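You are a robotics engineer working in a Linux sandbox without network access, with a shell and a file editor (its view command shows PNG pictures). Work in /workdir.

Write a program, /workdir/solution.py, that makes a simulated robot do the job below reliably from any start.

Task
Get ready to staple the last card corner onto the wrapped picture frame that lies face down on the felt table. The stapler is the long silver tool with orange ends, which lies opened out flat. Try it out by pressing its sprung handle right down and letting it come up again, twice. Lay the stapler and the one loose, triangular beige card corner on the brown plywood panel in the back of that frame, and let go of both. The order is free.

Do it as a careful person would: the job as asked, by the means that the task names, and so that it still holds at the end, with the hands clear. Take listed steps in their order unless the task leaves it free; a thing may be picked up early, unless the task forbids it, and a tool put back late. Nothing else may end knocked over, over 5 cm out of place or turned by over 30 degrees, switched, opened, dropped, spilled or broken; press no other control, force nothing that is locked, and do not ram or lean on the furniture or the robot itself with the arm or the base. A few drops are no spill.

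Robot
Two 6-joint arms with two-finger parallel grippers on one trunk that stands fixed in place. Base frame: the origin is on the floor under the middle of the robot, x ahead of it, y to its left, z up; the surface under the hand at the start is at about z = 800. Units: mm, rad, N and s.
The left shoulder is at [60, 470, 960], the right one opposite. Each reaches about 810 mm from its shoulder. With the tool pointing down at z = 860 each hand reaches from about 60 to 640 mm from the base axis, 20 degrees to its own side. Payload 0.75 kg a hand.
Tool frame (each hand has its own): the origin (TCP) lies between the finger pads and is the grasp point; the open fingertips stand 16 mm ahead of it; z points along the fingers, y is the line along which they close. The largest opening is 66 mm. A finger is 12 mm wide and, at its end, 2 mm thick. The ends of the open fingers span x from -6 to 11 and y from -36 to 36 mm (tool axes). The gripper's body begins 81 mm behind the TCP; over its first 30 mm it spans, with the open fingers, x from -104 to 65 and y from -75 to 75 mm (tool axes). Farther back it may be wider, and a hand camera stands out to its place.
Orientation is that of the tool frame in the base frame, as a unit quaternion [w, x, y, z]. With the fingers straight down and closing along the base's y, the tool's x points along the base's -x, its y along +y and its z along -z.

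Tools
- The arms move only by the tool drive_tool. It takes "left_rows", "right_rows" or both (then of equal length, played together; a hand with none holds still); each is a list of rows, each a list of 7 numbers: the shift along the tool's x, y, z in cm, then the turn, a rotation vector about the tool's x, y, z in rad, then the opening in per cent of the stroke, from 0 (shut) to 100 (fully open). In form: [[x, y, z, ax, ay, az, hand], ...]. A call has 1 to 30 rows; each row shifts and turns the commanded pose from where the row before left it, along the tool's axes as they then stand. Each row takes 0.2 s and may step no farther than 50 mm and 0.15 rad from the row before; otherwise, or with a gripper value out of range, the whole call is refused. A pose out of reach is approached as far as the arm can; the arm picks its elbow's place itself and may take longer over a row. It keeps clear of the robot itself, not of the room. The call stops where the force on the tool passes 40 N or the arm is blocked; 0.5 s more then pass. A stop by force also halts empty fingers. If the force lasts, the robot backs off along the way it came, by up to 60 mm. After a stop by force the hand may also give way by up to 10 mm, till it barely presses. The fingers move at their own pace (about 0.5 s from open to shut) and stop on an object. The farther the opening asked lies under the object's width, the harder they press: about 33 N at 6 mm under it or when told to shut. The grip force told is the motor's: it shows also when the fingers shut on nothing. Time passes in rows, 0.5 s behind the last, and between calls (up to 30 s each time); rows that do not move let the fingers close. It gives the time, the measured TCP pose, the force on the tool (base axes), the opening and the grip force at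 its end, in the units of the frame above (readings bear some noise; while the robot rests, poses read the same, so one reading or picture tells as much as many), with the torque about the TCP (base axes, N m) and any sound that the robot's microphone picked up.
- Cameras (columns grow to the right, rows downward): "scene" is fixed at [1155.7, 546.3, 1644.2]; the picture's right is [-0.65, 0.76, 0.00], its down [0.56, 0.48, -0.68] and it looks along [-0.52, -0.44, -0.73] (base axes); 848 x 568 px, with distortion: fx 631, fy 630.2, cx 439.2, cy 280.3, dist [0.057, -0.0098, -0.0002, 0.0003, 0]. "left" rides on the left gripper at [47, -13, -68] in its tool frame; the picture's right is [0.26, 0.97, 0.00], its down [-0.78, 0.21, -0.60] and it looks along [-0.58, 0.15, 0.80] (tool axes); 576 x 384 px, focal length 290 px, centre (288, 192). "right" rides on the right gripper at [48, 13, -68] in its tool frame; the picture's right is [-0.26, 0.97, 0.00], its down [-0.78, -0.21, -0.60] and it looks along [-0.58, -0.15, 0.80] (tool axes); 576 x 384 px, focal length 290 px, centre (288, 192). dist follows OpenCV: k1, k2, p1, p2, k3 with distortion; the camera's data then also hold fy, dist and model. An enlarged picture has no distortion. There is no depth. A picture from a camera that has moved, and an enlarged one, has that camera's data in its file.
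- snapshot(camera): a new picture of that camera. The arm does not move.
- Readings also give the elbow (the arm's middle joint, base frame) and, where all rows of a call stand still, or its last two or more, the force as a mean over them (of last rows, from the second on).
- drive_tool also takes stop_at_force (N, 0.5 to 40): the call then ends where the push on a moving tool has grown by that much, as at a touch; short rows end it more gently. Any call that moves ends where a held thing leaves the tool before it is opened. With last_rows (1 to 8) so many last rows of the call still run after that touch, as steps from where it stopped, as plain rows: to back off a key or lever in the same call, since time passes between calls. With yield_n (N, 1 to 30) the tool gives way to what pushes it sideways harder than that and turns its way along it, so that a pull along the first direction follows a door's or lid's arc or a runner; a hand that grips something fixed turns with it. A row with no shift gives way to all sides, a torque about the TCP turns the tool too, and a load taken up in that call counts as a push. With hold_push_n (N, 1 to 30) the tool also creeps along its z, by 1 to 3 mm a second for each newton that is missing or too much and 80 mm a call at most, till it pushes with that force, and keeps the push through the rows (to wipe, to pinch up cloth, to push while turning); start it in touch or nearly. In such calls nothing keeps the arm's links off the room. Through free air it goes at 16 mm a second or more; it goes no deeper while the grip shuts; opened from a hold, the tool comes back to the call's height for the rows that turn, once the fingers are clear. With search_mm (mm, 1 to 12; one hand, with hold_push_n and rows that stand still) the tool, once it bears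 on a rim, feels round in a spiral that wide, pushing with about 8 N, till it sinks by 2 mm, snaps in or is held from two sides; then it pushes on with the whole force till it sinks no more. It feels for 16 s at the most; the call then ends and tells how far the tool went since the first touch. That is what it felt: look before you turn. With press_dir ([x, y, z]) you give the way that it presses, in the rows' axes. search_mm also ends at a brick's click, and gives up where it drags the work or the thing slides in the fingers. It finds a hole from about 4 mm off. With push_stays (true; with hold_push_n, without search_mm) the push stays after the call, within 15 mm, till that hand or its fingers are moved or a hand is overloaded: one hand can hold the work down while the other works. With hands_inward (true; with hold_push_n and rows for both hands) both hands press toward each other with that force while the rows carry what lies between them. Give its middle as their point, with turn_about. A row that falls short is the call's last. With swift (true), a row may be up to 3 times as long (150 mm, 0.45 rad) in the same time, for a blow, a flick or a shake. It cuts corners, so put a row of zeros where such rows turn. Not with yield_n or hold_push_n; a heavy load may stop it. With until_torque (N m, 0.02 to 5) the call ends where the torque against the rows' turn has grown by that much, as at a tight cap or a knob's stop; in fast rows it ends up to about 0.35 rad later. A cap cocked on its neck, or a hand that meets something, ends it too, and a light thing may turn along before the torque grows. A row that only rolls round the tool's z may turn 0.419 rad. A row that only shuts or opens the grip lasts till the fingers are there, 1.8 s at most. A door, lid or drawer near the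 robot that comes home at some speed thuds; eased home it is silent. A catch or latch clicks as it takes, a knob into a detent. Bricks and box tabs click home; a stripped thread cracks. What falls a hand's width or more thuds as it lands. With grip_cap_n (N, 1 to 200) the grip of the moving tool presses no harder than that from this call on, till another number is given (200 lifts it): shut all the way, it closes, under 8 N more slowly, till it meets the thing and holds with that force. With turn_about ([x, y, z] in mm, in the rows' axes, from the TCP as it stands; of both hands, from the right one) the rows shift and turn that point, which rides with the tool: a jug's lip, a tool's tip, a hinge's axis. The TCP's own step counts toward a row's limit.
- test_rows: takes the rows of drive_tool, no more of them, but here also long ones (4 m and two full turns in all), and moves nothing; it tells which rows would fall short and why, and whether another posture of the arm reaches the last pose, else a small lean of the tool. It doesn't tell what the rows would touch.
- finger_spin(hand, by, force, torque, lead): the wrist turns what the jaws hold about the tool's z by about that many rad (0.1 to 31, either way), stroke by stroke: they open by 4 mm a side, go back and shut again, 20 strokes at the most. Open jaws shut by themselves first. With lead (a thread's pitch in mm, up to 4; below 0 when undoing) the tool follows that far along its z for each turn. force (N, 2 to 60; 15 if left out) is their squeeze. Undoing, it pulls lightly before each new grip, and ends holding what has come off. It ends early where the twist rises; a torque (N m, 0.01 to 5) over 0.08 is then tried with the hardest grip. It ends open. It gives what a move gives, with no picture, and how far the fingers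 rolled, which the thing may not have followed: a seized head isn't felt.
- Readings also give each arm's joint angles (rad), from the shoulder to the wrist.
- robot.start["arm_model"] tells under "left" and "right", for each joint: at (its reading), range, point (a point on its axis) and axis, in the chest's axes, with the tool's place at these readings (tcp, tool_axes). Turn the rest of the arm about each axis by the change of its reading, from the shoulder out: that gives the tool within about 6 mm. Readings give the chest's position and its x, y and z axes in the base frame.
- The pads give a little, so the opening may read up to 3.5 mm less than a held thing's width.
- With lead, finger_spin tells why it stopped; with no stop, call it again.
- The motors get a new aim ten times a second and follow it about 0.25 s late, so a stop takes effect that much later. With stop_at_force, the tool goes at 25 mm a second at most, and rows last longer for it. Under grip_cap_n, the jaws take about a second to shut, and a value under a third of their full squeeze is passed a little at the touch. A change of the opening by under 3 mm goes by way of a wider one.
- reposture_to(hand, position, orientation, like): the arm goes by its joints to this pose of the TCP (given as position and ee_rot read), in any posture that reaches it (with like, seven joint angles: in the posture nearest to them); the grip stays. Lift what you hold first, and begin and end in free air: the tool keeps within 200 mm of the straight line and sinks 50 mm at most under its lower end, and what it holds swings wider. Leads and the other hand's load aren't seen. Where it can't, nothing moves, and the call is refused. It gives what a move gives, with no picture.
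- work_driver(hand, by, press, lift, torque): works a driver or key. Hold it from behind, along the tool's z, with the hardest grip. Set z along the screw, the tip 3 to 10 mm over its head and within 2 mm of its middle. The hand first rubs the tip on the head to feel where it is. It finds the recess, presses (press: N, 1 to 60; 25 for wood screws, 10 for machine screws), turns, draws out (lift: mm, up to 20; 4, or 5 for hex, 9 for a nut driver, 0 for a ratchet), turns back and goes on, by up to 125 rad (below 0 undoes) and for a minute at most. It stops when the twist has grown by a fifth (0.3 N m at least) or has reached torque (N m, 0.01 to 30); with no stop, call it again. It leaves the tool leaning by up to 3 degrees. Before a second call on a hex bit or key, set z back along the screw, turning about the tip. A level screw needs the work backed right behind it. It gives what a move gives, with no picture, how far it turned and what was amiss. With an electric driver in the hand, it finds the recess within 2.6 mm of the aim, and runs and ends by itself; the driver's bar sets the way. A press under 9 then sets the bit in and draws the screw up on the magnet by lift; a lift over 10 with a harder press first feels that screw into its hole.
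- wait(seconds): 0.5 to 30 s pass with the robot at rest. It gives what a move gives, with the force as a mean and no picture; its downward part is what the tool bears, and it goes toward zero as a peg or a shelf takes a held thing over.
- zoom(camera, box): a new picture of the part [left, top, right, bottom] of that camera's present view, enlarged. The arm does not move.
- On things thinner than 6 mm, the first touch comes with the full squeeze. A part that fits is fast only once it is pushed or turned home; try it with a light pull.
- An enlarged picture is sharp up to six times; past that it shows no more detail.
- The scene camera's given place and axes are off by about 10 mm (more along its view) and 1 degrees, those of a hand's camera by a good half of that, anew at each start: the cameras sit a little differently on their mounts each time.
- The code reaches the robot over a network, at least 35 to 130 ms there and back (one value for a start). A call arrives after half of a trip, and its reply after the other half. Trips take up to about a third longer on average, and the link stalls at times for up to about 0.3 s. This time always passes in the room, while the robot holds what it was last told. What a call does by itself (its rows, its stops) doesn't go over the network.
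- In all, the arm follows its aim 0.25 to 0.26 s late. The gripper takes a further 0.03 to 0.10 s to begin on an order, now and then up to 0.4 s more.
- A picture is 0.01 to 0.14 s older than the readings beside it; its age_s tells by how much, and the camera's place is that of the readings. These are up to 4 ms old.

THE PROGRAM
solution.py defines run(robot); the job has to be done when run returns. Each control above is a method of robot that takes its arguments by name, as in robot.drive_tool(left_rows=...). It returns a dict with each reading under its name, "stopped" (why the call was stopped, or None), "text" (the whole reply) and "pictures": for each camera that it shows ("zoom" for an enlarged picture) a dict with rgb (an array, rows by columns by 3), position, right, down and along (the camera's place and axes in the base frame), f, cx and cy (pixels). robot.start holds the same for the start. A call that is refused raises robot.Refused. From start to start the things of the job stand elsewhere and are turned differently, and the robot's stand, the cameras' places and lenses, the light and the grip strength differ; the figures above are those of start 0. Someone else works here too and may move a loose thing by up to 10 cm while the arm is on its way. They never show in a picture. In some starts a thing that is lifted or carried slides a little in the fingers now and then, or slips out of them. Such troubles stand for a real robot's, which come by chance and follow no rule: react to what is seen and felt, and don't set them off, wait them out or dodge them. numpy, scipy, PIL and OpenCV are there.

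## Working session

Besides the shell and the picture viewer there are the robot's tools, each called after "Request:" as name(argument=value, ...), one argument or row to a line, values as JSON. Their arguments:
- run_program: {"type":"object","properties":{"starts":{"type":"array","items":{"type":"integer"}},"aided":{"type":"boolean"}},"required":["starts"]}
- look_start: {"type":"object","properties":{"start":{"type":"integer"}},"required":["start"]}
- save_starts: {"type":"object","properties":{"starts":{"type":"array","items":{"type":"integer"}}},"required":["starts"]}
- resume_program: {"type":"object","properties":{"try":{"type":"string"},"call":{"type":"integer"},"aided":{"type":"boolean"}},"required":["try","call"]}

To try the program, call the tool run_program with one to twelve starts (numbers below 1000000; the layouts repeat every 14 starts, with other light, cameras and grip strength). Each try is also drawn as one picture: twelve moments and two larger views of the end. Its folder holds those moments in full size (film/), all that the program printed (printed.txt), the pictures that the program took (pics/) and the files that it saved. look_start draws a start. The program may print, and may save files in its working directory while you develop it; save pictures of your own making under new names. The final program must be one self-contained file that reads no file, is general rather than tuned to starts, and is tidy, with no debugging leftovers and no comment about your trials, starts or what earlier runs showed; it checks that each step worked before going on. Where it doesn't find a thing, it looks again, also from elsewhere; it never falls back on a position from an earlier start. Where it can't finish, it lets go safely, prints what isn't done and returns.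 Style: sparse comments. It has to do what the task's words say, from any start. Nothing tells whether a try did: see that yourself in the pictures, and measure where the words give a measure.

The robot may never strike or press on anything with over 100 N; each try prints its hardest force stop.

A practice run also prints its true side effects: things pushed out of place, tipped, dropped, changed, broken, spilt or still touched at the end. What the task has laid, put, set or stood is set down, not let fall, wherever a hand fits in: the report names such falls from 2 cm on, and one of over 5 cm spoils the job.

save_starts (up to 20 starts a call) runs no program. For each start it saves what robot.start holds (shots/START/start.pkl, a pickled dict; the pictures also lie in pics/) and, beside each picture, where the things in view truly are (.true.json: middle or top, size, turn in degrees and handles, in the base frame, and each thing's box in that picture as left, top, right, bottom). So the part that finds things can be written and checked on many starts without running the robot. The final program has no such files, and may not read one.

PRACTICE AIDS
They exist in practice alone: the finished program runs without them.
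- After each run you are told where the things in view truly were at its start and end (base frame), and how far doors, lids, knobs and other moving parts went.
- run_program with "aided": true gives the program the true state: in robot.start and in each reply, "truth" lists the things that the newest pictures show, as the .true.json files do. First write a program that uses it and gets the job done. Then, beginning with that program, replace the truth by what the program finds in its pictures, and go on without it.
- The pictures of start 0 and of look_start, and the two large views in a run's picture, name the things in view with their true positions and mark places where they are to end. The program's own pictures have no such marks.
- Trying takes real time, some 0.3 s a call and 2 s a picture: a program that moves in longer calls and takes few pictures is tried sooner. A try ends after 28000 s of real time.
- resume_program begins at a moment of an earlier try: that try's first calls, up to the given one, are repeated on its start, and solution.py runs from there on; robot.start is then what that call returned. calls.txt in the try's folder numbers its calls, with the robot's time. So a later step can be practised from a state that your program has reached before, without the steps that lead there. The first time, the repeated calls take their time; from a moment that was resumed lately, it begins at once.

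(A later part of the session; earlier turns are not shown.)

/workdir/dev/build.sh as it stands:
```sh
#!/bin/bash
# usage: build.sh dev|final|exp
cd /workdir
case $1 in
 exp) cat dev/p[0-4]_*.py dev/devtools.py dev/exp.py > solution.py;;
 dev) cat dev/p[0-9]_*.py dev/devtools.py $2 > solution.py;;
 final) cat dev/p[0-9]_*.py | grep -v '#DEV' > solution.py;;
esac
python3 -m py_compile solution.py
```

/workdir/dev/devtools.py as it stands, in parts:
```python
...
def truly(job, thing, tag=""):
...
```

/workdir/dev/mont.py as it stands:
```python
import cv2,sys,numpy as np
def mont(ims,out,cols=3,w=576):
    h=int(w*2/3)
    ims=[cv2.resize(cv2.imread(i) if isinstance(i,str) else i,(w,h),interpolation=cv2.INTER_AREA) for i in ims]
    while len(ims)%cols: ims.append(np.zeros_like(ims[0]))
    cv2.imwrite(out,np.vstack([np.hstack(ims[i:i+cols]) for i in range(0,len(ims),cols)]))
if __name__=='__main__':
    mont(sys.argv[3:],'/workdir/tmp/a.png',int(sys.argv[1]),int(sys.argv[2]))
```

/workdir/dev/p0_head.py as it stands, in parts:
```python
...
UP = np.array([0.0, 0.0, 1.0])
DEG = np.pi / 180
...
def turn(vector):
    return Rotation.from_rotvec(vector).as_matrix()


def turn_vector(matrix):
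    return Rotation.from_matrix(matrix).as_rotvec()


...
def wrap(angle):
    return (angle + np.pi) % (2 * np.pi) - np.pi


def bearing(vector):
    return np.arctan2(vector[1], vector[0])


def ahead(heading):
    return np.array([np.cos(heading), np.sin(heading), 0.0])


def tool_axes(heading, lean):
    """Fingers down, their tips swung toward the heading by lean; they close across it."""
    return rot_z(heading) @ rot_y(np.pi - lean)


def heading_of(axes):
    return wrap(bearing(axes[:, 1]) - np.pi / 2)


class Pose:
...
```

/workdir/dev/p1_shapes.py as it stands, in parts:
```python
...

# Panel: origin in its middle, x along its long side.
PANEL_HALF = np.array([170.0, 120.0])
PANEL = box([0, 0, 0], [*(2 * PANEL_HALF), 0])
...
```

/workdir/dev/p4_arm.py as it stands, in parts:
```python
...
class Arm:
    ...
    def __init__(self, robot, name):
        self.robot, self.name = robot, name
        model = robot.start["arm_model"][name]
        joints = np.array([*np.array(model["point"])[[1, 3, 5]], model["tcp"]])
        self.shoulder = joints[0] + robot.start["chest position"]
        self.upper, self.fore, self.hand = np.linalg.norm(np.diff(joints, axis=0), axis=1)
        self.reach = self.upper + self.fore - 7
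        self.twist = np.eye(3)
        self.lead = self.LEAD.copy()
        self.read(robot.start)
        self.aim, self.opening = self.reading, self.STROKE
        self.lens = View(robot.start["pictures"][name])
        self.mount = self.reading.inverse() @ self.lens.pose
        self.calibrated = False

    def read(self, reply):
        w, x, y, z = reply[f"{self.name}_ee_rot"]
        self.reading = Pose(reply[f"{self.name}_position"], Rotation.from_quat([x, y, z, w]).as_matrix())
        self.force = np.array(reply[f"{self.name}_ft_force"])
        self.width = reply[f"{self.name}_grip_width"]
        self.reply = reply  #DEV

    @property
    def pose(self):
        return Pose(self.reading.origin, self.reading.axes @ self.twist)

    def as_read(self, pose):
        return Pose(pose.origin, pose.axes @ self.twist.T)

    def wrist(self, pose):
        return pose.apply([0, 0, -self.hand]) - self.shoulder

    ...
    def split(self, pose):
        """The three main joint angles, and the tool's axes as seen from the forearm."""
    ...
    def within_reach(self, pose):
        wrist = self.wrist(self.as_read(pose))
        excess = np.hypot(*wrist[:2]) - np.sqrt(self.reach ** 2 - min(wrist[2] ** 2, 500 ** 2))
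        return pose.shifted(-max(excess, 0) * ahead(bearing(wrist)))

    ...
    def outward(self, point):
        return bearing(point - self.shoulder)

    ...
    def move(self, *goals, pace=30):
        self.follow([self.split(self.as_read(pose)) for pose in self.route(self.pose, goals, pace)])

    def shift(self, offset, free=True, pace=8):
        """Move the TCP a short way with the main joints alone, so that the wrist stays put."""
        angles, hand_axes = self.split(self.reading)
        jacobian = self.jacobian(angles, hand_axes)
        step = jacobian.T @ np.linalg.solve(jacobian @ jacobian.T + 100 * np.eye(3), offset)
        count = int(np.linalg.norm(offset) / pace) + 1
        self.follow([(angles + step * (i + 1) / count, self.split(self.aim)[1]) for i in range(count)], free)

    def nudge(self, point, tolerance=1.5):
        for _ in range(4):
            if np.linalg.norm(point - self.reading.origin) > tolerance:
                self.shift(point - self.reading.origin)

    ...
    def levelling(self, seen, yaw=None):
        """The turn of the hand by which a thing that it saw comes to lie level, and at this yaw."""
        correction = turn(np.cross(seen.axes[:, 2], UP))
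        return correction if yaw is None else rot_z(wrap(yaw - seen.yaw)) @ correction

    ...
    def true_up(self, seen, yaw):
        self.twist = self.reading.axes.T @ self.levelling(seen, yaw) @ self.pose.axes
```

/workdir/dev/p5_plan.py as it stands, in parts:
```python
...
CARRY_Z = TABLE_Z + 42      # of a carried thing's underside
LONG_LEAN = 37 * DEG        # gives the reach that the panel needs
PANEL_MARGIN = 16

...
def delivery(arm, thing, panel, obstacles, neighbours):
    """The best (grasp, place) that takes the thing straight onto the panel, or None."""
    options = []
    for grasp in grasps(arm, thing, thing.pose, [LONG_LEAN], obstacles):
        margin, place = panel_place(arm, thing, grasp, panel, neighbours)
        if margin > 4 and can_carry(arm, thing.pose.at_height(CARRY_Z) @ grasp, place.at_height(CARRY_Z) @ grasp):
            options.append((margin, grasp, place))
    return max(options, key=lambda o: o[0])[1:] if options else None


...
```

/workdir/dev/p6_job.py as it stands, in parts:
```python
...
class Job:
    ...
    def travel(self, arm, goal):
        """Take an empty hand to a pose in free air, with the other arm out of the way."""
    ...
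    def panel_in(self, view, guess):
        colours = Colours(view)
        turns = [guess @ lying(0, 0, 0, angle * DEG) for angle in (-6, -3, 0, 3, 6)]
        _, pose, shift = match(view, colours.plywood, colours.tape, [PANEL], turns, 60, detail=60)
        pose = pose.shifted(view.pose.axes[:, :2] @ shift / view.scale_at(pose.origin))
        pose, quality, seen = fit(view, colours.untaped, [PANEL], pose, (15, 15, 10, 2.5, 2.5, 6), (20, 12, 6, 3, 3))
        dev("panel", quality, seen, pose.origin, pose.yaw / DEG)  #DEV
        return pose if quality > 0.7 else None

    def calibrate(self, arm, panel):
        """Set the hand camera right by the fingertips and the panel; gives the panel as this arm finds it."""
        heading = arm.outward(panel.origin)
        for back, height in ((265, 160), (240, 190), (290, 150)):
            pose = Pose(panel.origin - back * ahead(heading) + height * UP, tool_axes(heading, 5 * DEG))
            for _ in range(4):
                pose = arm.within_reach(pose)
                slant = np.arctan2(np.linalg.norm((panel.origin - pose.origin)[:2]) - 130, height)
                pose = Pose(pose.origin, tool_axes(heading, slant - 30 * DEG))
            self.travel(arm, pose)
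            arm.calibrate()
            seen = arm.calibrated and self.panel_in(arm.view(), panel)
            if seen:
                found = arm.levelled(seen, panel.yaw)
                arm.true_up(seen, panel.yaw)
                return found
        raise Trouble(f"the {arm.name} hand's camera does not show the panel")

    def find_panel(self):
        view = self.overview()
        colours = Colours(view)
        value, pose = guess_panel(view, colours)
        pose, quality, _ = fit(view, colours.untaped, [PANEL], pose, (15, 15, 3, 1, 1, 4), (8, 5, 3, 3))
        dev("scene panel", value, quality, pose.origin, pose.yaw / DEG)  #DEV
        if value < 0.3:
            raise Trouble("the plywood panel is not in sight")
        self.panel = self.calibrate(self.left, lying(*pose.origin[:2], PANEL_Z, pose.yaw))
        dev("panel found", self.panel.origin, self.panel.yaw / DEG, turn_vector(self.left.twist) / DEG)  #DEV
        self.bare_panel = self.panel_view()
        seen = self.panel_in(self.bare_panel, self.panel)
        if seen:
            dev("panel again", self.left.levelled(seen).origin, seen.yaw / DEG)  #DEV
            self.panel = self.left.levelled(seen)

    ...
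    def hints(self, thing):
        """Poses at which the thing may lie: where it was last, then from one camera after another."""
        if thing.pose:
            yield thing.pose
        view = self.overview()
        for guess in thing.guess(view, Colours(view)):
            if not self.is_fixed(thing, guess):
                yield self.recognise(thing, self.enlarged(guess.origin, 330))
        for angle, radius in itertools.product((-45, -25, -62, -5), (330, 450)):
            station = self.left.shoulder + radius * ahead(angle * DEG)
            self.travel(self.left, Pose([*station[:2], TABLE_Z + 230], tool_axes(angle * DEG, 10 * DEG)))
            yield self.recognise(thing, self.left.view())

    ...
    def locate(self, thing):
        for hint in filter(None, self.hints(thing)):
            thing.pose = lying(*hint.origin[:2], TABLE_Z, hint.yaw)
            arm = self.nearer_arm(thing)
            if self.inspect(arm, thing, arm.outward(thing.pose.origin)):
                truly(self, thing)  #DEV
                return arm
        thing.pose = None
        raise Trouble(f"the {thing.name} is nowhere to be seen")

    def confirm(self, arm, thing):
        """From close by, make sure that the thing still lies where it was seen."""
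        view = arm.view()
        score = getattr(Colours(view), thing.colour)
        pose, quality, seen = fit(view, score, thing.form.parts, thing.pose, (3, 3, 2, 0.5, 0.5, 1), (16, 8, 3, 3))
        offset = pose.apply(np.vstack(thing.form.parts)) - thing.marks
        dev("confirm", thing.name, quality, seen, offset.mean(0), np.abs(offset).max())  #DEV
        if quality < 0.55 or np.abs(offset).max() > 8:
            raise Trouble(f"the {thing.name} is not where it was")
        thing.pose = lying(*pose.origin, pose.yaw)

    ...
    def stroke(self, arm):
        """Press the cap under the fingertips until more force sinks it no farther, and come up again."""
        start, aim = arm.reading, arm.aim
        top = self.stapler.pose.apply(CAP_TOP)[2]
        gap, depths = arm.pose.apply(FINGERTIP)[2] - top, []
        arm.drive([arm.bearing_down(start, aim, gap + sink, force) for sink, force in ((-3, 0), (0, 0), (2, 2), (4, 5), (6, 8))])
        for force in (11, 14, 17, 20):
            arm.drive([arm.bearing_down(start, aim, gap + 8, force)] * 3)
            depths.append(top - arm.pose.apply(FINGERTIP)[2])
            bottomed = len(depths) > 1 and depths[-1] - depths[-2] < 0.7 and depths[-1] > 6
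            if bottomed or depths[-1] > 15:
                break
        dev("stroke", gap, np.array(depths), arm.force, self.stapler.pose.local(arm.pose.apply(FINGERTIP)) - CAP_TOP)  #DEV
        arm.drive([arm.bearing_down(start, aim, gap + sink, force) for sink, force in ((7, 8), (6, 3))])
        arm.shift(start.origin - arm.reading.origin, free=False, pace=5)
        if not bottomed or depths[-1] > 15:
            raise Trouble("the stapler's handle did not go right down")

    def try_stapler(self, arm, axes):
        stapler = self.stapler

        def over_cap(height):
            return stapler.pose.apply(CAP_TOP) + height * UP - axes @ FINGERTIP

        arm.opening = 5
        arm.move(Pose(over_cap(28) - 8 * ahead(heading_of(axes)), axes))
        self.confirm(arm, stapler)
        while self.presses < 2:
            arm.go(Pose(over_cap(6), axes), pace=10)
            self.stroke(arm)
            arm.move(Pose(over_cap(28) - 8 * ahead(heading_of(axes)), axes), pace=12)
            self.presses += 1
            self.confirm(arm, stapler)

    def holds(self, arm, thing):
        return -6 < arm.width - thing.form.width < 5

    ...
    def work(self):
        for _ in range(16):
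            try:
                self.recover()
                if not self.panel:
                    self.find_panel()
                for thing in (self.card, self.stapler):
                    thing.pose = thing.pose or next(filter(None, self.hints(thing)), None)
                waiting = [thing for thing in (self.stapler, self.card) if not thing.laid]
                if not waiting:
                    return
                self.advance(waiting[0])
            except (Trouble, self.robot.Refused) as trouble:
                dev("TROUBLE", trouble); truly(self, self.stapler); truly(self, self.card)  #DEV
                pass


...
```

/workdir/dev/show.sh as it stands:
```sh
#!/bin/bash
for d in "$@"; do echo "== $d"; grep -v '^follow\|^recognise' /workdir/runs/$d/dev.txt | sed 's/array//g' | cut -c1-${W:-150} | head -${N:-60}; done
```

View /workdir/tmp/a.png

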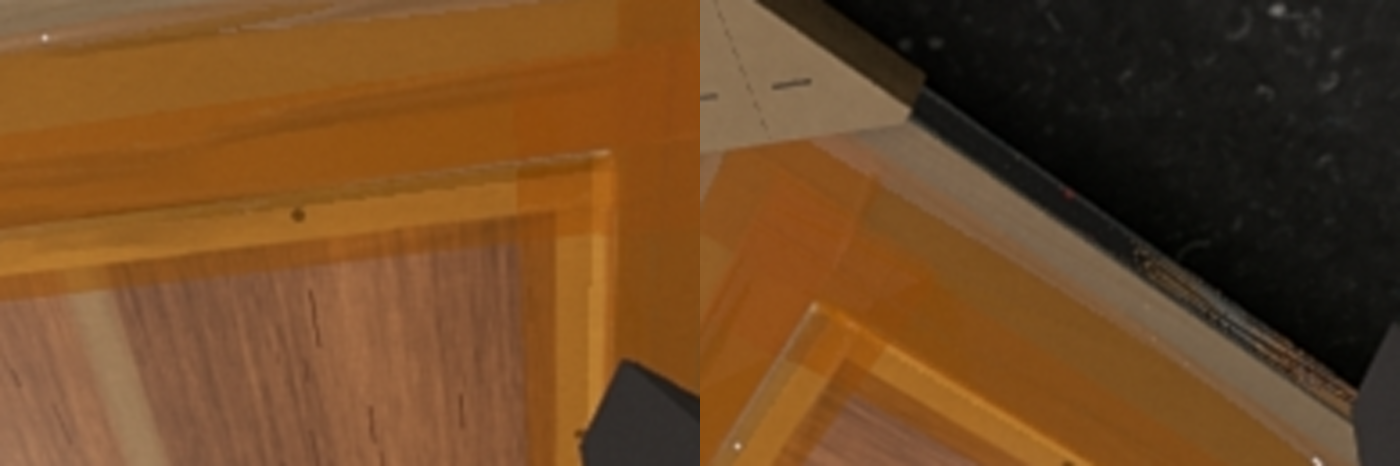

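```bash
cd /workdir; python3 - <<'EOF'
import re
def sub(f,a,b,n=1):
    s=open(f).read(); assert a in s,(f,a); open(f,'w').write(s.replace(a,b))
def cut(f,a,b,new):
    s=open(f).read(); i=s.index(a); j=s.index(b,i) if b else len(s); open(f,'w').write(s[:i]+new+s[j:])
open('dev/ed.py','w').write('''def sub(f,a,b):
    f=F[f]; s=open(f).read(); assert a in s,(f,a); open(f,'w').write(s.replace(a,b))
def cut(f,a,b,new):
    f=F[f]; s=open(f).read(); i=s.index(a); j=s.index(b,i) if b else len(s); open(f,'w').write(s[:i]+new+s[j:])
import glob
F=dict(enumerate(sorted(glob.glob('/workdir/dev/p[0-9]_*.py')))); F['dev']='/workdir/dev/devtools.py'
''')
exec(open('dev/ed.py').read())
sub(1,'''# Panel: origin in its middle, x along its long side.
PANEL_HALF = np.array([170.0, 120.0])''','''# Panel, as far as the tape leaves it bare: origin in its middle, x along its long side.
PANEL_HALF = np.array([163.0, 117.0])''')
sub(4,"self.twist = np.eye(3)","self.offsets = np.zeros(3)")
sub(4,"self.upper + self.fore - 7","self.upper + self.fore - 18")
cut(4,"    @property\n    def pose","    def wrist(",'''    def offset_axes(self, reading):
        """The axes about which the true hand is turned against its reading: roll, bend and spin."""
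        angles = self.split(reading)[0]
        forearm = self.forearm(angles).axes
        return np.column_stack([(forearm[:, 2] + ahead(angles[0])) / 2, forearm[:, 1], reading.axes[:, 2]])

    @property
    def pose(self):
        return Pose(self.reading.origin, turn(self.offset_axes(self.reading) @ self.offsets) @ self.reading.axes)

    def as_read(self, pose):
        return Pose(pose.origin, turn(-self.offset_axes(pose) @ self.offsets) @ pose.axes)

''')
sub(4,"self.twist = self.reading.axes.T @ self.levelling(seen, yaw) @ self.pose.axes",
'''error = turn_vector(self.levelling(seen, yaw) @ self.pose.axes @ self.reading.axes.T)
        self.offsets = np.linalg.solve(self.offset_axes(self.reading), error)''')
sub(5,"LONG_LEAN = 37","LONG_LEAN = 39")
sub(5,"PANEL_MARGIN = 16","PANEL_MARGIN = 10")
sub(5,"if margin > 4 and","if margin > -2 and")
sub(6,"turn_vector(self.left.twist) / DEG","self.left.offsets / DEG")
cut(6,"        heading = arm.outward(panel.origin)\n","            self.travel(arm, pose)",'''        heading = arm.outward(panel.origin)
        heading += np.clip(wrap(2 * (panel.yaw - 12 * DEG - heading)) / 2, -20 * DEG, 20 * DEG)
        for back, height in ((275, 165), (250, 190), (300, 150)):
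            pose = Pose(panel.origin - back * ahead(heading) + height * UP, tool_axes(heading, 5 * DEG))
            for _ in range(4):
                origin = arm.within_reach(pose).origin
                slant = np.arctan2(np.linalg.norm((panel.origin - origin)[:2]) - 150, height)
                pose = Pose(origin, tool_axes(bearing(panel.origin - origin) - arm.side * 7 * DEG, slant - 30 * DEG))
''')
sub(4,"        self.robot, self.name = robot, name\n","        self.robot, self.name, self.side = robot, name, 1 if name == \"left\" else -1\n")
sub(6,"(15, 15, 10, 2.5, 2.5, 6), (20, 12, 6, 3, 3))","(25, 25, 20, 4, 4, 6), (20, 12, 6, 3, 3))")
sub(6,"return pose if quality > 0.7 else None","return pose if quality > 0.85 and seen > 0.6 else None")
sub(6,"(3, 3, 2, 0.5, 0.5, 1), (16, 8, 3, 3))","(4, 4, 3, 0.7, 0.7, 2), (20, 10, 5, 3, 3))")
sub(6,"np.abs(offset).max() > 8","np.abs(offset).max() > 10")
cut(6,"        arm.opening = 5\n","    def holds",'''        arm.opening = 5
        arm.move(Pose(over_cap(28) - 8 * ahead(heading_of(axes)), axes))
        self.confirm(arm, stapler)
        arm.nudge(over_cap(9), 3)
        self.confirm(arm, stapler)
        while self.presses < 2:
            arm.nudge(over_cap(9), 1.8)
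            self.stroke(arm)
            self.confirm(arm, stapler)
            self.presses += 1

''')
sub(6,"arm.shift(start.origin - arm.reading.origin, free=False, pace=5)","arm.shift(start.origin - arm.reading.origin, free=False, pace=5, like=aim)")
sub(4,"def shift(self, offset, free=True, pace=8):","def shift(self, offset, free=True, pace=8, like=None):")
sub(4,"self.split(self.aim)[1]) for i in range(count)], free)","self.split(like or self.aim)[1]) for i in range(count)], free)")
sub(6,"for _ in range(16):","for _ in range(7):")
sub(6,"in itertools.product((-45, -25, -62, -5), (330, 450))","in itertools.product((-45, -20), (380,))")
sub(6,'''                truly(self, thing)  #DEV\n''','''                truly(self, thing)  #DEV\n''')
EOF
dev/build.sh dev
```

```text
(no output)
```

Request:
run_program(
  starts=[0,1,2,3,4,5],
  aided=true,
)

```text
start 0: the program ran to its end; ended at 94 s after 83 calls; force stops 0; side effects: none; picture: runs/010_start0/film.png
truly, at the start (base frame, mm): stapler handle middle [402.0, -29.0, 822.0], turned to -0.0 degrees (shut 0.0, open 8.0); stapler middle [420.0, -23.0, 805.0], turned -163.0 degrees; frame back top [860.0, 285.0, 821.0], turned -73.0 degrees; card corner middle [358.0, 145.0, 813.0], turned 39.0 degrees; screwdriver shaft middle [578.0, 190.0, 811.0], turned 3.0 degrees; screwdriver middle [579.0, 136.0, 812.0], turned 3.0 degrees; stapler base middle [511.0, 4.0, 802.0], turned to 0.0 degrees (shut 170.0, open 0.0); cardboard strip middle [549.0, -165.0, 801.0], turned -90.0 degrees
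truly, at the end (base frame, mm): stapler handle middle [402.0, -29.0, 822.0], turned to -0.0 degrees (shut 0.0, open 8.0); stapler middle [420.0, -23.0, 805.0], turned -163.0 degrees; frame back top [860.0, 285.0, 821.0], turned -73.0 degrees; card corner middle [358.0, 145.0, 813.0], turned 39.0 degrees; stapler base middle [511.0, 4.0, 802.0], turned to 0.0 degrees (shut 170.0, open 0.0); cardboard strip middle [549.0, -165.0, 801.0], turned -90.0 degrees; screwdriver middle [579.0, 136.0, 812.0], turned 3.0 degrees; screwdriver shaft middle [578.0, 190.0, 811.0], turned 3.0 degrees; hanging cord middle [522.0, -367.0, 802.0]; picture hanger middle [580.0, -299.0, 807.0], turned 30.0 degrees; cardboard strip middle [720.0, -93.0, 801.0], turned -90.0 degrees; wood screw middle [596.0, -448.0, 806.0], turned 25.0 degrees; wood screw middle [602.0, -427.0, 806.0], turned -50.0 degrees; screw tin middle [608.0, -442.0, 807.0], turned -90.0 degrees; picture hanger middle [591.0, -357.0, 807.0], turned -15.0 degrees; wood screw middle [613.0, -430.0, 806.0], turned 102.0 degrees
truly, parts that move: stapler handle turns from 0 (shut) to 8 (open) degrees: -0 at the start, -0 to -0 on the way, -0 at the end; stapler base turns from 170 (shut) to 0 (open) degrees: 0 at the start, 0 to 0 on the way, 0 at the end

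start 1: the program ran to its end; ended at 134 s after 109 calls; force stops 0; side effects: none; picture: runs/010_start1/film.png
truly, at the start (base frame, mm): stapler handle middle [374.0, 139.0, 822.0], turned to -0.0 degrees (shut 0.0, open 8.0); stapler middle [391.0, 148.0, 805.0], turned -154.0 degrees; frame back top [860.0, 285.0, 821.0], turned -73.0 degrees; card corner middle [327.0, -37.0, 813.0], turned 121.0 degrees; stapler base middle [477.0, 190.0, 802.0], turned to 0.0 degrees (shut 170.0, open 0.0); cardboard strip middle [549.0, -165.0, 801.0], turned -90.0 degrees; screwdriver middle [579.0, 136.0, 812.0], turned 3.0 degrees; screwdriver shaft middle [578.0, 190.0, 811.0], turned 3.0 degrees; picture hanger middle [580.0, -299.0, 807.0], turned 30.0 degrees; cardboard strip middle [720.0, -93.0, 801.0], turned -90.0 degrees; hanging cord middle [522.0, -367.0, 802.0]
truly, at the end (base frame, mm): stapler handle middle [340.0, 203.0, 822.0], turned to -0.0 degrees (shut 0.0, open 8.0); stapler middle [358.0, 204.0, 805.0], turned -178.0 degrees; frame back top [860.0, 285.0, 821.0], turned -73.0 degrees; card corner middle [327.0, -37.0, 813.0], turned 121.0 degrees; stapler base middle [454.0, 207.0, 802.0], turned to 0.0 degrees (shut 170.0, open 0.0); screwdriver shaft middle [578.0, 190.0, 811.0], turned 3.0 degrees; screwdriver middle [579.0, 136.0, 812.0], turned 3.0 degrees; hanging cord middle [522.0, -367.0, 802.0]; wood screw middle [596.0, -448.0, 806.0], turned 25.0 degrees; wood screw middle [602.0, -427.0, 806.0], turned -50.0 degrees; screw tin middle [608.0, -442.0, 807.0], turned -90.0 degrees; picture hanger middle [591.0, -357.0, 807.0], turned -15.0 degrees; wood screw middle [613.0, -430.0, 806.0], turned 102.0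 degrees; picture hanger middle [580.0, -299.0, 807.0], turned 30.0 degrees; cardboard strip middle [549.0, -165.0, 801.0], turned -90.0 degrees
truly, parts that move: stapler handle turns from 0 (shut) to 8 (open) degrees: -0 at the start, -0 to 8 on the way, -0 at the end; stapler base turns from 170 (shut) to 0 (open) degrees: 0 at the start, 0 to 0 on the way, 0 at the end

start 2: the program ran to its end; ended at 197 s after 139 calls; force stops 0; side effects: none; picture: runs/010_start2/film.png
truly, at the start (base frame, mm): stapler handle middle [446.0, 52.0, 822.0], turned to -0.0 degrees (shut 0.0, open 8.0); stapler middle [447.0, 71.0, 805.0], turned -93.0 degrees; frame back top [860.0, 285.0, 821.0], turned -73.0 degrees; card corner middle [380.0, 96.0, 813.0], turned 172.0 degrees; stapler base middle [452.0, 166.0, 802.0], turned to 0.0 degrees (shut 170.0, open 0.0); cardboard strip middle [549.0, -165.0, 801.0], turned -90.0 degrees; screwdriver shaft middle [578.0, 191.0, 811.0], turned 3.0 degrees; screwdriver middle [579.0, 136.0, 812.0], turned 3.0 degrees; picture hanger middle [580.0, -299.0, 807.0], turned 30.0 degrees; hanging cord middle [522.0, -367.0, 802.0]; picture hanger middle [591.0, -357.0, 807.0], turned -15.0 degrees; cardboard strip middle [720.0, -93.0, 801.0], turned -90.0 degrees
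truly, at the end (base frame, mm): stapler handle middle [708.0, 341.0, 843.0], turned to -0.0 degrees (shut 0.0, open 8.0); stapler middle [725.0, 346.0, 826.0], turned -164.0 degrees; frame back top [860.0, 285.0, 821.0], turned -73.0 degrees; card corner middle [363.0, 103.0, 813.0], turned 138.0 degrees; screwdriver middle [579.0, 136.0, 812.0], turned 3.0 degrees; screwdriver shaft middle [578.0, 191.0, 811.0], turned 3.0 degrees; hanging cord middle [522.0, -367.0, 802.0]; wood screw middle [596.0, -448.0, 806.0], turned 25.0 degrees; wood screw middle [602.0, -427.0, 806.0], turned -50.0 degrees; cardboard strip middle [549.0, -165.0, 801.0], turned -90.0 degrees; screw tin middle [608.0, -442.0, 807.0], turned -90.0 degrees; picture hanger middle [591.0, -357.0, 807.0], turned -15.0 degrees; wood screw middle [613.0, -430.0, 806.0], turned 102.0 degrees; wood screw middle [620.0, -460.0, 806.0], turned -179.0 degrees; picture hanger middle [580.0, -299.0, 807.0], turned 30.0 degrees; cardboard strip middle [720.0, -93.0, 801.0], turned -90.0 degrees
truly, parts that move: stapler handle turns from 0 (shut) to 8 (open) degrees: -0 at the start, -0 to 8 on the way, -0 at the end; stapler base turns from 170 (shut) to 0 (open) degrees: 0 at the start, 0 to 0.8 on the way, 0 at the end

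start 3: the program ran to its end; ended at 161 s after 120 calls; force stops 0; side effects: none; picture: runs/010_start3/film.png
truly, at the start (base frame, mm): stapler handle middle [408.0, 92.0, 822.0], turned to -0.0 degrees (shut 0.0, open 8.0); stapler middle [422.0, 80.0, 805.0], turned 137.0 degrees; frame back top [860.0, 285.0, 821.0], turned -73.0 degrees; card corner middle [312.0, 29.0, 813.0], turned 170.0 degrees; stapler base middle [491.0, 14.0, 802.0], turned to 0.0 degrees (shut 170.0, open 0.0); cardboard strip middle [549.0, -165.0, 801.0], turned -90.0 degrees; screwdriver middle [579.0, 136.0, 812.0], turned 3.0 degrees; screwdriver shaft middle [578.0, 190.0, 811.0], turned 3.0 degrees; picture hanger middle [580.0, -299.0, 807.0], turned 30.0 degrees; hanging cord middle [522.0, -367.0, 802.0]; cardboard strip middle [720.0, -93.0, 801.0], turned -90.0 degrees; picture hanger middle [591.0, -357.0, 807.0], turned -15.0 degrees
truly, at the end (base frame, mm): stapler handle middle [717.0, 332.0, 843.0], turned to -0.0 degrees (shut 0.0, open 8.0); stapler middle [735.0, 337.0, 826.0], turned -163.0 degrees; frame back top [860.0, 285.0, 821.0], turned -73.0 degrees; card corner middle [303.0, 12.0, 813.0], turned 146.0 degrees; screwdriver middle [579.0, 136.0, 812.0], turned 3.0 degrees; hanging cord middle [522.0, -367.0, 802.0]; screwdriver shaft middle [578.0, 190.0, 811.0], turned 3.0 degrees; cardboard strip middle [549.0, -165.0, 801.0], turned -90.0 degrees; wood screw middle [596.0, -448.0, 806.0], turned 25.0 degrees; wood screw middle [602.0, -427.0, 806.0], turned -50.0 degrees; screw tin middle [608.0, -442.0, 807.0], turned -90.0 degrees; wood screw middle [613.0, -430.0, 806.0], turned 102.0 degrees; picture hanger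 middle [591.0, -357.0, 807.0], turned -15.0 degrees; wood screw middle [620.0, -460.0, 806.0], turned -179.0 degrees; picture hanger middle [580.0, -299.0, 807.0], turned 30.0 degrees; cardboard strip middle [720.0, -93.0, 801.0], turned -90.0 degrees
truly, parts that move: stapler handle turns from 0 (shut) to 8 (open) degrees: -0 at the start, -0 to 8 on the way, -0 at the end; stapler base turns from 170 (shut) to 0 (open) degrees: 0 at the start, 0 to 0.3 on the way, -0 at the end

start 4: the program ran to its end; ended at 69 s after 68 calls; force stops 0; side effects: none; picture: runs/010_start4/film.png
truly, at the start (base frame, mm): stapler handle middle [401.0, -45.0, 822.0], turned to -0.0 degrees (shut 0.0, open 8.0); stapler middle [419.0, -41.0, 805.0], turned -168.0 degrees; frame back top [860.0, 285.0, 821.0], turned -73.0 degrees; card corner middle [267.0, -26.0, 813.0], turned -177.0 degrees; screwdriver middle [579.0, 136.0, 812.0], turned 3.0 degrees; screwdriver shaft middle [578.0, 190.0, 811.0], turned 3.0 degrees; stapler base middle [512.0, -22.0, 802.0], turned to 0.0 degrees (shut 170.0, open 0.0); cardboard strip middle [549.0, -165.0, 801.0], turned -90.0 degrees
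truly, at the end (base frame, mm): stapler handle middle [401.0, -45.0, 822.0], turned to -0.0 degrees (shut 0.0, open 8.0); stapler middle [419.0, -41.0, 805.0], turned -168.0 degrees; frame back top [860.0, 285.0, 821.0], turned -73.0 degrees; card corner middle [267.0, -26.0, 813.0], turned -177.0 degrees; stapler base middle [512.0, -22.0, 802.0], turned to 0.0 degrees (shut 170.0, open 0.0); cardboard strip middle [549.0, -165.0, 801.0], turned -90.0 degrees; screwdriver middle [579.0, 136.0, 812.0], turned 3.0 degrees; hanging cord middle [522.0, -367.0, 802.0]; screwdriver shaft middle [578.0, 190.0, 811.0], turned 3.0 degrees; picture hanger middle [580.0, -299.0, 807.0], turned 30.0 degrees; wood screw middle [596.0, -448.0, 806.0], turned 25.0 degrees; wood screw middle [602.0, -427.0, 806.0], turned -50.0 degrees; cardboard strip middle [720.0, -93.0, 801.0], turned -90.0 degrees; screw tin middle [608.0, -442.0, 807.0], turned -90.0 degrees; picture hanger middle [591.0, -357.0, 807.0], turned -15.0 degrees; wood screw middle [613.0, -430.0, 806.0], turned 102.0 degrees
truly, parts that move: stapler handle turns from 0 (shut) to 8 (open) degrees: -0 at the start, -0 to -0 on the way, -0 at the end; stapler base turns from 170 (shut) to 0 (open) degrees: 0 at the start, 0 to 0 on the way, 0 at the end

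start 5: the program ran to its end; ended at 165 s after 109 calls; force stops 0; side effects: none; picture: runs/010_start5/film.png
truly, at the start (base frame, mm): stapler handle middle [382.0, 24.0, 822.0], turned to -0.0 degrees (shut 0.0, open 8.0); stapler middle [382.0, 43.0, 805.0], turned -92.0 degrees; frame back top [860.0, 335.0, 821.0], turned -73.0 degrees; card corner middle [297.0, 186.0, 813.0], turned -44.0 degrees; stapler base middle [386.0, 139.0, 802.0], turned to 0.0 degrees (shut 170.0, open 0.0); cardboard strip middle [549.0, -115.0, 801.0], turned -90.0 degrees; screwdriver shaft middle [578.0, 241.0, 811.0], turned 3.0 degrees; picture hanger middle [580.0, -249.0, 807.0], turned 30.0 degrees; screwdriver middle [579.0, 186.0, 812.0], turned 3.0 degrees; hanging cord middle [522.0, -317.0, 802.0]; picture hanger middle [591.0, -307.0, 807.0], turned -15.0 degrees; cardboard strip middle [720.0, -43.0, 801.0], turned -90.0 degrees
truly, at the end (base frame, mm): stapler handle middle [717.0, 391.0, 843.0], turned to -0.0 degrees (shut 0.0, open 8.0); stapler middle [735.0, 396.0, 826.0], turned -164.0 degrees; frame back top [860.0, 335.0, 821.0], turned -73.0 degrees; card corner middle [737.0, 318.0, 835.0], turned 8.0 degrees; screwdriver shaft middle [578.0, 241.0, 811.0], turned 3.0 degrees; screwdriver middle [579.0, 186.0, 812.0], turned 3.0 degrees; stapler base middle [827.0, 422.0, 823.0], turned to -0.0 degrees (shut 170.0, open 0.0); wrapped picture frame middle [860.0, 335.0, 813.0], turned -73.0 degrees; hanging cord middle [522.0, -317.0, 802.0]; wood screw middle [596.0, -398.0, 806.0], turned 25.0 degrees; wood screw middle [602.0, -377.0, 806.0], turned -50.0 degrees; screw tin middle [608.0, -392.0, 807.0], turned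 -90.0 degrees; wood screw middle [613.0, -380.0, 806.0], turned 102.0 degrees; picture hanger middle [591.0, -307.0, 807.0], turned -15.0 degrees; picture hanger middle [580.0, -249.0, 807.0], turned 30.0 degrees
truly, parts that move: stapler handle turns from 0 (shut) to 8 (open) degrees: -0 at the start, -0 to 8 on the way, -0 at the end; stapler base turns from 170 (shut) to 0 (open) degrees: 0 at the start, 0 to 0.7 on the way, -0 at the end
```

```bash
cd /workdir; N=48 dev/show.sh 010_start0; for s in 1 2 3 4 5; do echo == $s; grep -h 'TROUBLE\|^stroke\|panel found\|^text\|TRUE put' runs/010_start$s/dev.txt | cut -c1-140 | head -12; done
```

```text
== 010_start0
scene panel 0.58 0.7 [842.3 282.7 823.9] 16.12
calib 1.0 [ 0.7 -4.4 -4.2]
panel 1.0 0.94 [859.3 292.1 821.3] 15.31
panel found [859.3 281.9 820. ] 16.17 [-4.5 -2. -0.9]
panel 1.0 0.8 [857.3 282.7 822.8] 16.44
panel again [857.8 282. 824.1] 16.44
inspect left stapler [461. -10.3 797.8] -164.79
TRUE stapler [457. -12. 800.] -163.0 tilt 0 base 0.0
confirm stapler 0.59 0.93 [ 0.9 -0.5 -2.3] 2.59
confirm stapler 0.5 0.84 [ 0.6 -0.5 -0.4] 0.63
TROUBLE the stapler is not where it was
TRUE stapler [457. -12. 800.] -163.0 tilt 0 base 0.0
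TRUE card corner [358.3 148. 800. ] 174.0 tilt 0
inspect left stapler [460.9 -10. 798. ] -164.77
TRUE stapler [457. -12. 800.] -163.0 tilt 0 base 0.0
confirm stapler 0.58 0.91 [ 1. -0.8 -2.5] 2.77
confirm stapler 0.51 0.84 [ 0.6 -0.6 -0.2] 0.64
TROUBLE the stapler is not where it was
TRUE stapler [457. -12. 800.] -163.0 tilt 0 base 0.0
TRUE card corner [358.3 148. 800. ] 174.0 tilt 0
inspect left stapler [460.7 -9.6 798. ] -164.65
TRUE stapler [457. -12. 800.] -163.0 tilt 0 base 0.0
confirm stapler 0.65 0.96 [ 1.4 -0.9 -2.5] 2.63
confirm stapler 0.53 0.91 [ 0.4 -0.4 -0.8] 0.9
TROUBLE the stapler is not where it was
TRUE stapler [457. -12. 800.] -163.0 tilt 0 base 0.0
TRUE card corner [358.3 148. 800. ] 174.0 tilt 0
inspect left stapler [460.6 -9.3 798. ] -164.59
TRUE stapler [457. -12. 800.] -163.0 tilt 0 base 0.0
confirm stapler 0.5 0.84 [ 1.3 -1.6 -2. ] 2.31
TROUBLE the stapler is not where it was
TRUE stapler [457. -12. 800.] -163.0 tilt 0 base 0.0
TRUE card corner [358.3 148. 800. ] 174.0 tilt 0
inspect left stapler [460.4 -9.6 797.7] -164.55
TRUE stapler [457. -12. 800.] -163.0 tilt 0 base 0.0
confirm stapler 0.5 0.89 [ 1.6 -1.3 -2.4] 2.65
TROUBLE the stapler is not where it was
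TRUE stapler [457. -12. 800.] -163.0 tilt 0 base 0.0
TRUE card corner [358.3 148. 800. ] 174.0 tilt 0
inspect left stapler [460.7 -9.6 798. ] -164.78
TRUE stapler [457. -12. 800.] -163.0 tilt 0 base 0.0
confirm stapler 0.6 0.92 [ 1.2 -1.2 -2.1] 2.24
confirm stapler 0.51 0.87 [ 0.2 -0.4 -0.8] 0.92
TROUBLE the stapler is not where it was
TRUE stapler [457. -12. 800.] -163.0 tilt 0 base 0.0
TRUE card corner [358.3 148. 800. ] 174.0 tilt 0
inspect left stapler [460.7 -9.7 798. ] -164.79
TRUE stapler [457. -12. 800.] -163.0 tilt 0 base 0.0
== 1
panel found [856.3 284. 822.2] 16.39 [ 3.8 -1. 3.5]
TROUBLE the stapler is not where it was
TROUBLE the stapler is nowhere to be seen
stroke 9.27 [ 9.9 10. ] [-0.1 -2.6 16.3] [ 1.4 -1.5 -10. ]
stroke 8.59 [10. 10.2] [-3.7 1. 15.7] [ 2.5 -2.5 -10.2]
TROUBLE the stapler is not where it was
TROUBLE the stapler is not where it was
TROUBLE the stapler is not where it was
TROUBLE the stapler is not where it was
== 2
panel found [857.5 287.9 819.8] 17.28 [-1.5 -1.8 -4.2]
TROUBLE the stapler is not where it was
stroke 9.64 [9.1 9.1] [-5.6 8.3 15.5] [-1. -0.5 -9.1]
stroke 8.81 [9.7 9.4] [-9.7 14. 15.5] [-0.4 -2.5 -9.4]
TRUE put stapler [367. -2. 800.] 165.0 tilt 0 base -0.0
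TRUE put stapler [763. 357. 821.] -164.0 tilt 0 base 0.0
TRUE put card corner [360. 102.8 800. ] -87.0 tilt 0
TROUBLE the card corner is not where it was
TROUBLE the card corner is not where it was
== 3
panel found [855.9 282.1 824.4] 16.48 [ 2.8 -0.1 -1.3]
stroke 8.2 [11.1 11.2] [-10.6 10.2 15.1] [ 3.2 -0.9 -11.2]
stroke 9.1 [11.4 11.5] [-10. 9.7 15.3] [ 1.5 -0.1 -11.5]
TROUBLE the stapler is not where it was
TRUE put stapler [772. 349. 821.] -163.0 tilt 0 base -0.0
TRUE put card corner [300.1 11.4 800. ] -79.0 tilt 0
TROUBLE the card corner is not where it was
TROUBLE the card corner is not where it was
TROUBLE the card corner is not where it was
== 4
panel found [858. 277.9 822.2] 15.82 [-2.2 -0.6 0.1]
TROUBLE the stapler is not where it was
TROUBLE the stapler is not where it was
TROUBLE the stapler is not where it was
TROUBLE the stapler is not where it was
TROUBLE the stapler is not where it was
TROUBLE the stapler is not where it was
TROUBLE the stapler is not where it was
== 5
panel found [855.8 334.4 822.4] 17.46 [-0.5 1.1 1.8]
stroke 8.02 [10.5 10.5] [-10.2 14. 14.1] [ -1.3 -1.1 -10.5]
stroke 8.92 [10.7 10.9] [ 11.7 -15.8 19.2] [ -1. -0.8 -10.9]
TRUE put stapler [369. 78. 800.] -172.0 tilt 0 base -0.0
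TRUE put stapler [772. 406. 821.] -164.0 tilt 0 base 0.0
TRUE put card corner [738.8 320.4 822. ] 143.0 tilt 0
```

```bash
cd /workdir; grep -h '^confirm card' runs/010_start[235]/dev.txt; python3 dev/mont.py 4 400 $(ls runs/010_start0/pics/*left.png | tail -1) $(ls runs/010_start4/pics/*left.png | tail -1)  $(ls runs/010_start1/pics/*left.png | tail -2) $(ls runs/010_start2/pics/*left.png | tail -2) $(ls runs/010_start3/pics/*left.png | tail -2); tail -5 runs/010_start1/dev.txt | cut -c1-100; grep -B12 -m1 nowhere runs/010_start1/dev.txt | grep -v follow | cut -c1-160
```

```text
confirm card corner 0.95 1.0 [-1.2 -1.2 -4. ] 4.09
confirm card corner 0.93 0.82 [-8.2 -9.4 -2.4] 10.72
confirm card corner 0.91 0.84 [-8.2 -9.4 -2.1] 10.8
confirm card corner 0.95 1.0 [ 1.9 1.6 -0.5] 2.08
confirm card corner 0.21 0.92 [ 4.3 -0.5 4. ] 5.05
confirm card corner 0.22 0.87 [ 1.3 -2. 3. ] 3.09
confirm card corner 0.22 0.88 [ 2.5 -1.4 3.1] 3.21
confirm card corner 0.87 0.96 [-0.8 4.6 -3.2] 4.72
follow [-1. 1. 1.] [ 1.8 0.5 -3.1] [-1.8 0.7 -1.2]
confirm stapler 0.24 1.0 [ 1. 3.4 -0.2] 3.62
TROUBLE the stapler is not where it was
TRUE stapler [397. 205. 800.] -178.0 tilt 0 base 0.0
TRUE card corner [324.1 -36.3 800. ] -104.0 tilt 0
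confirm stapler 0.17 0.9 [-7.5 -1.4 -5.3] 8.23
TROUBLE the stapler is not where it was
TRUE stapler [397. 205. 800.] -178.0 tilt 0 base 0.0
TRUE card corner [324.1 -36.3 800. ] -104.0 tilt 0
recognise stapler []
recognise stapler [(array([391.2, 193.2, 799.6]), -178, 0.62, 1.0)]
recognise stapler [(array([394.3, 205.1, 801. ]), -179, 1.0, 0.7)]
recognise stapler []
TROUBLE the stapler is nowhere to be seen
```

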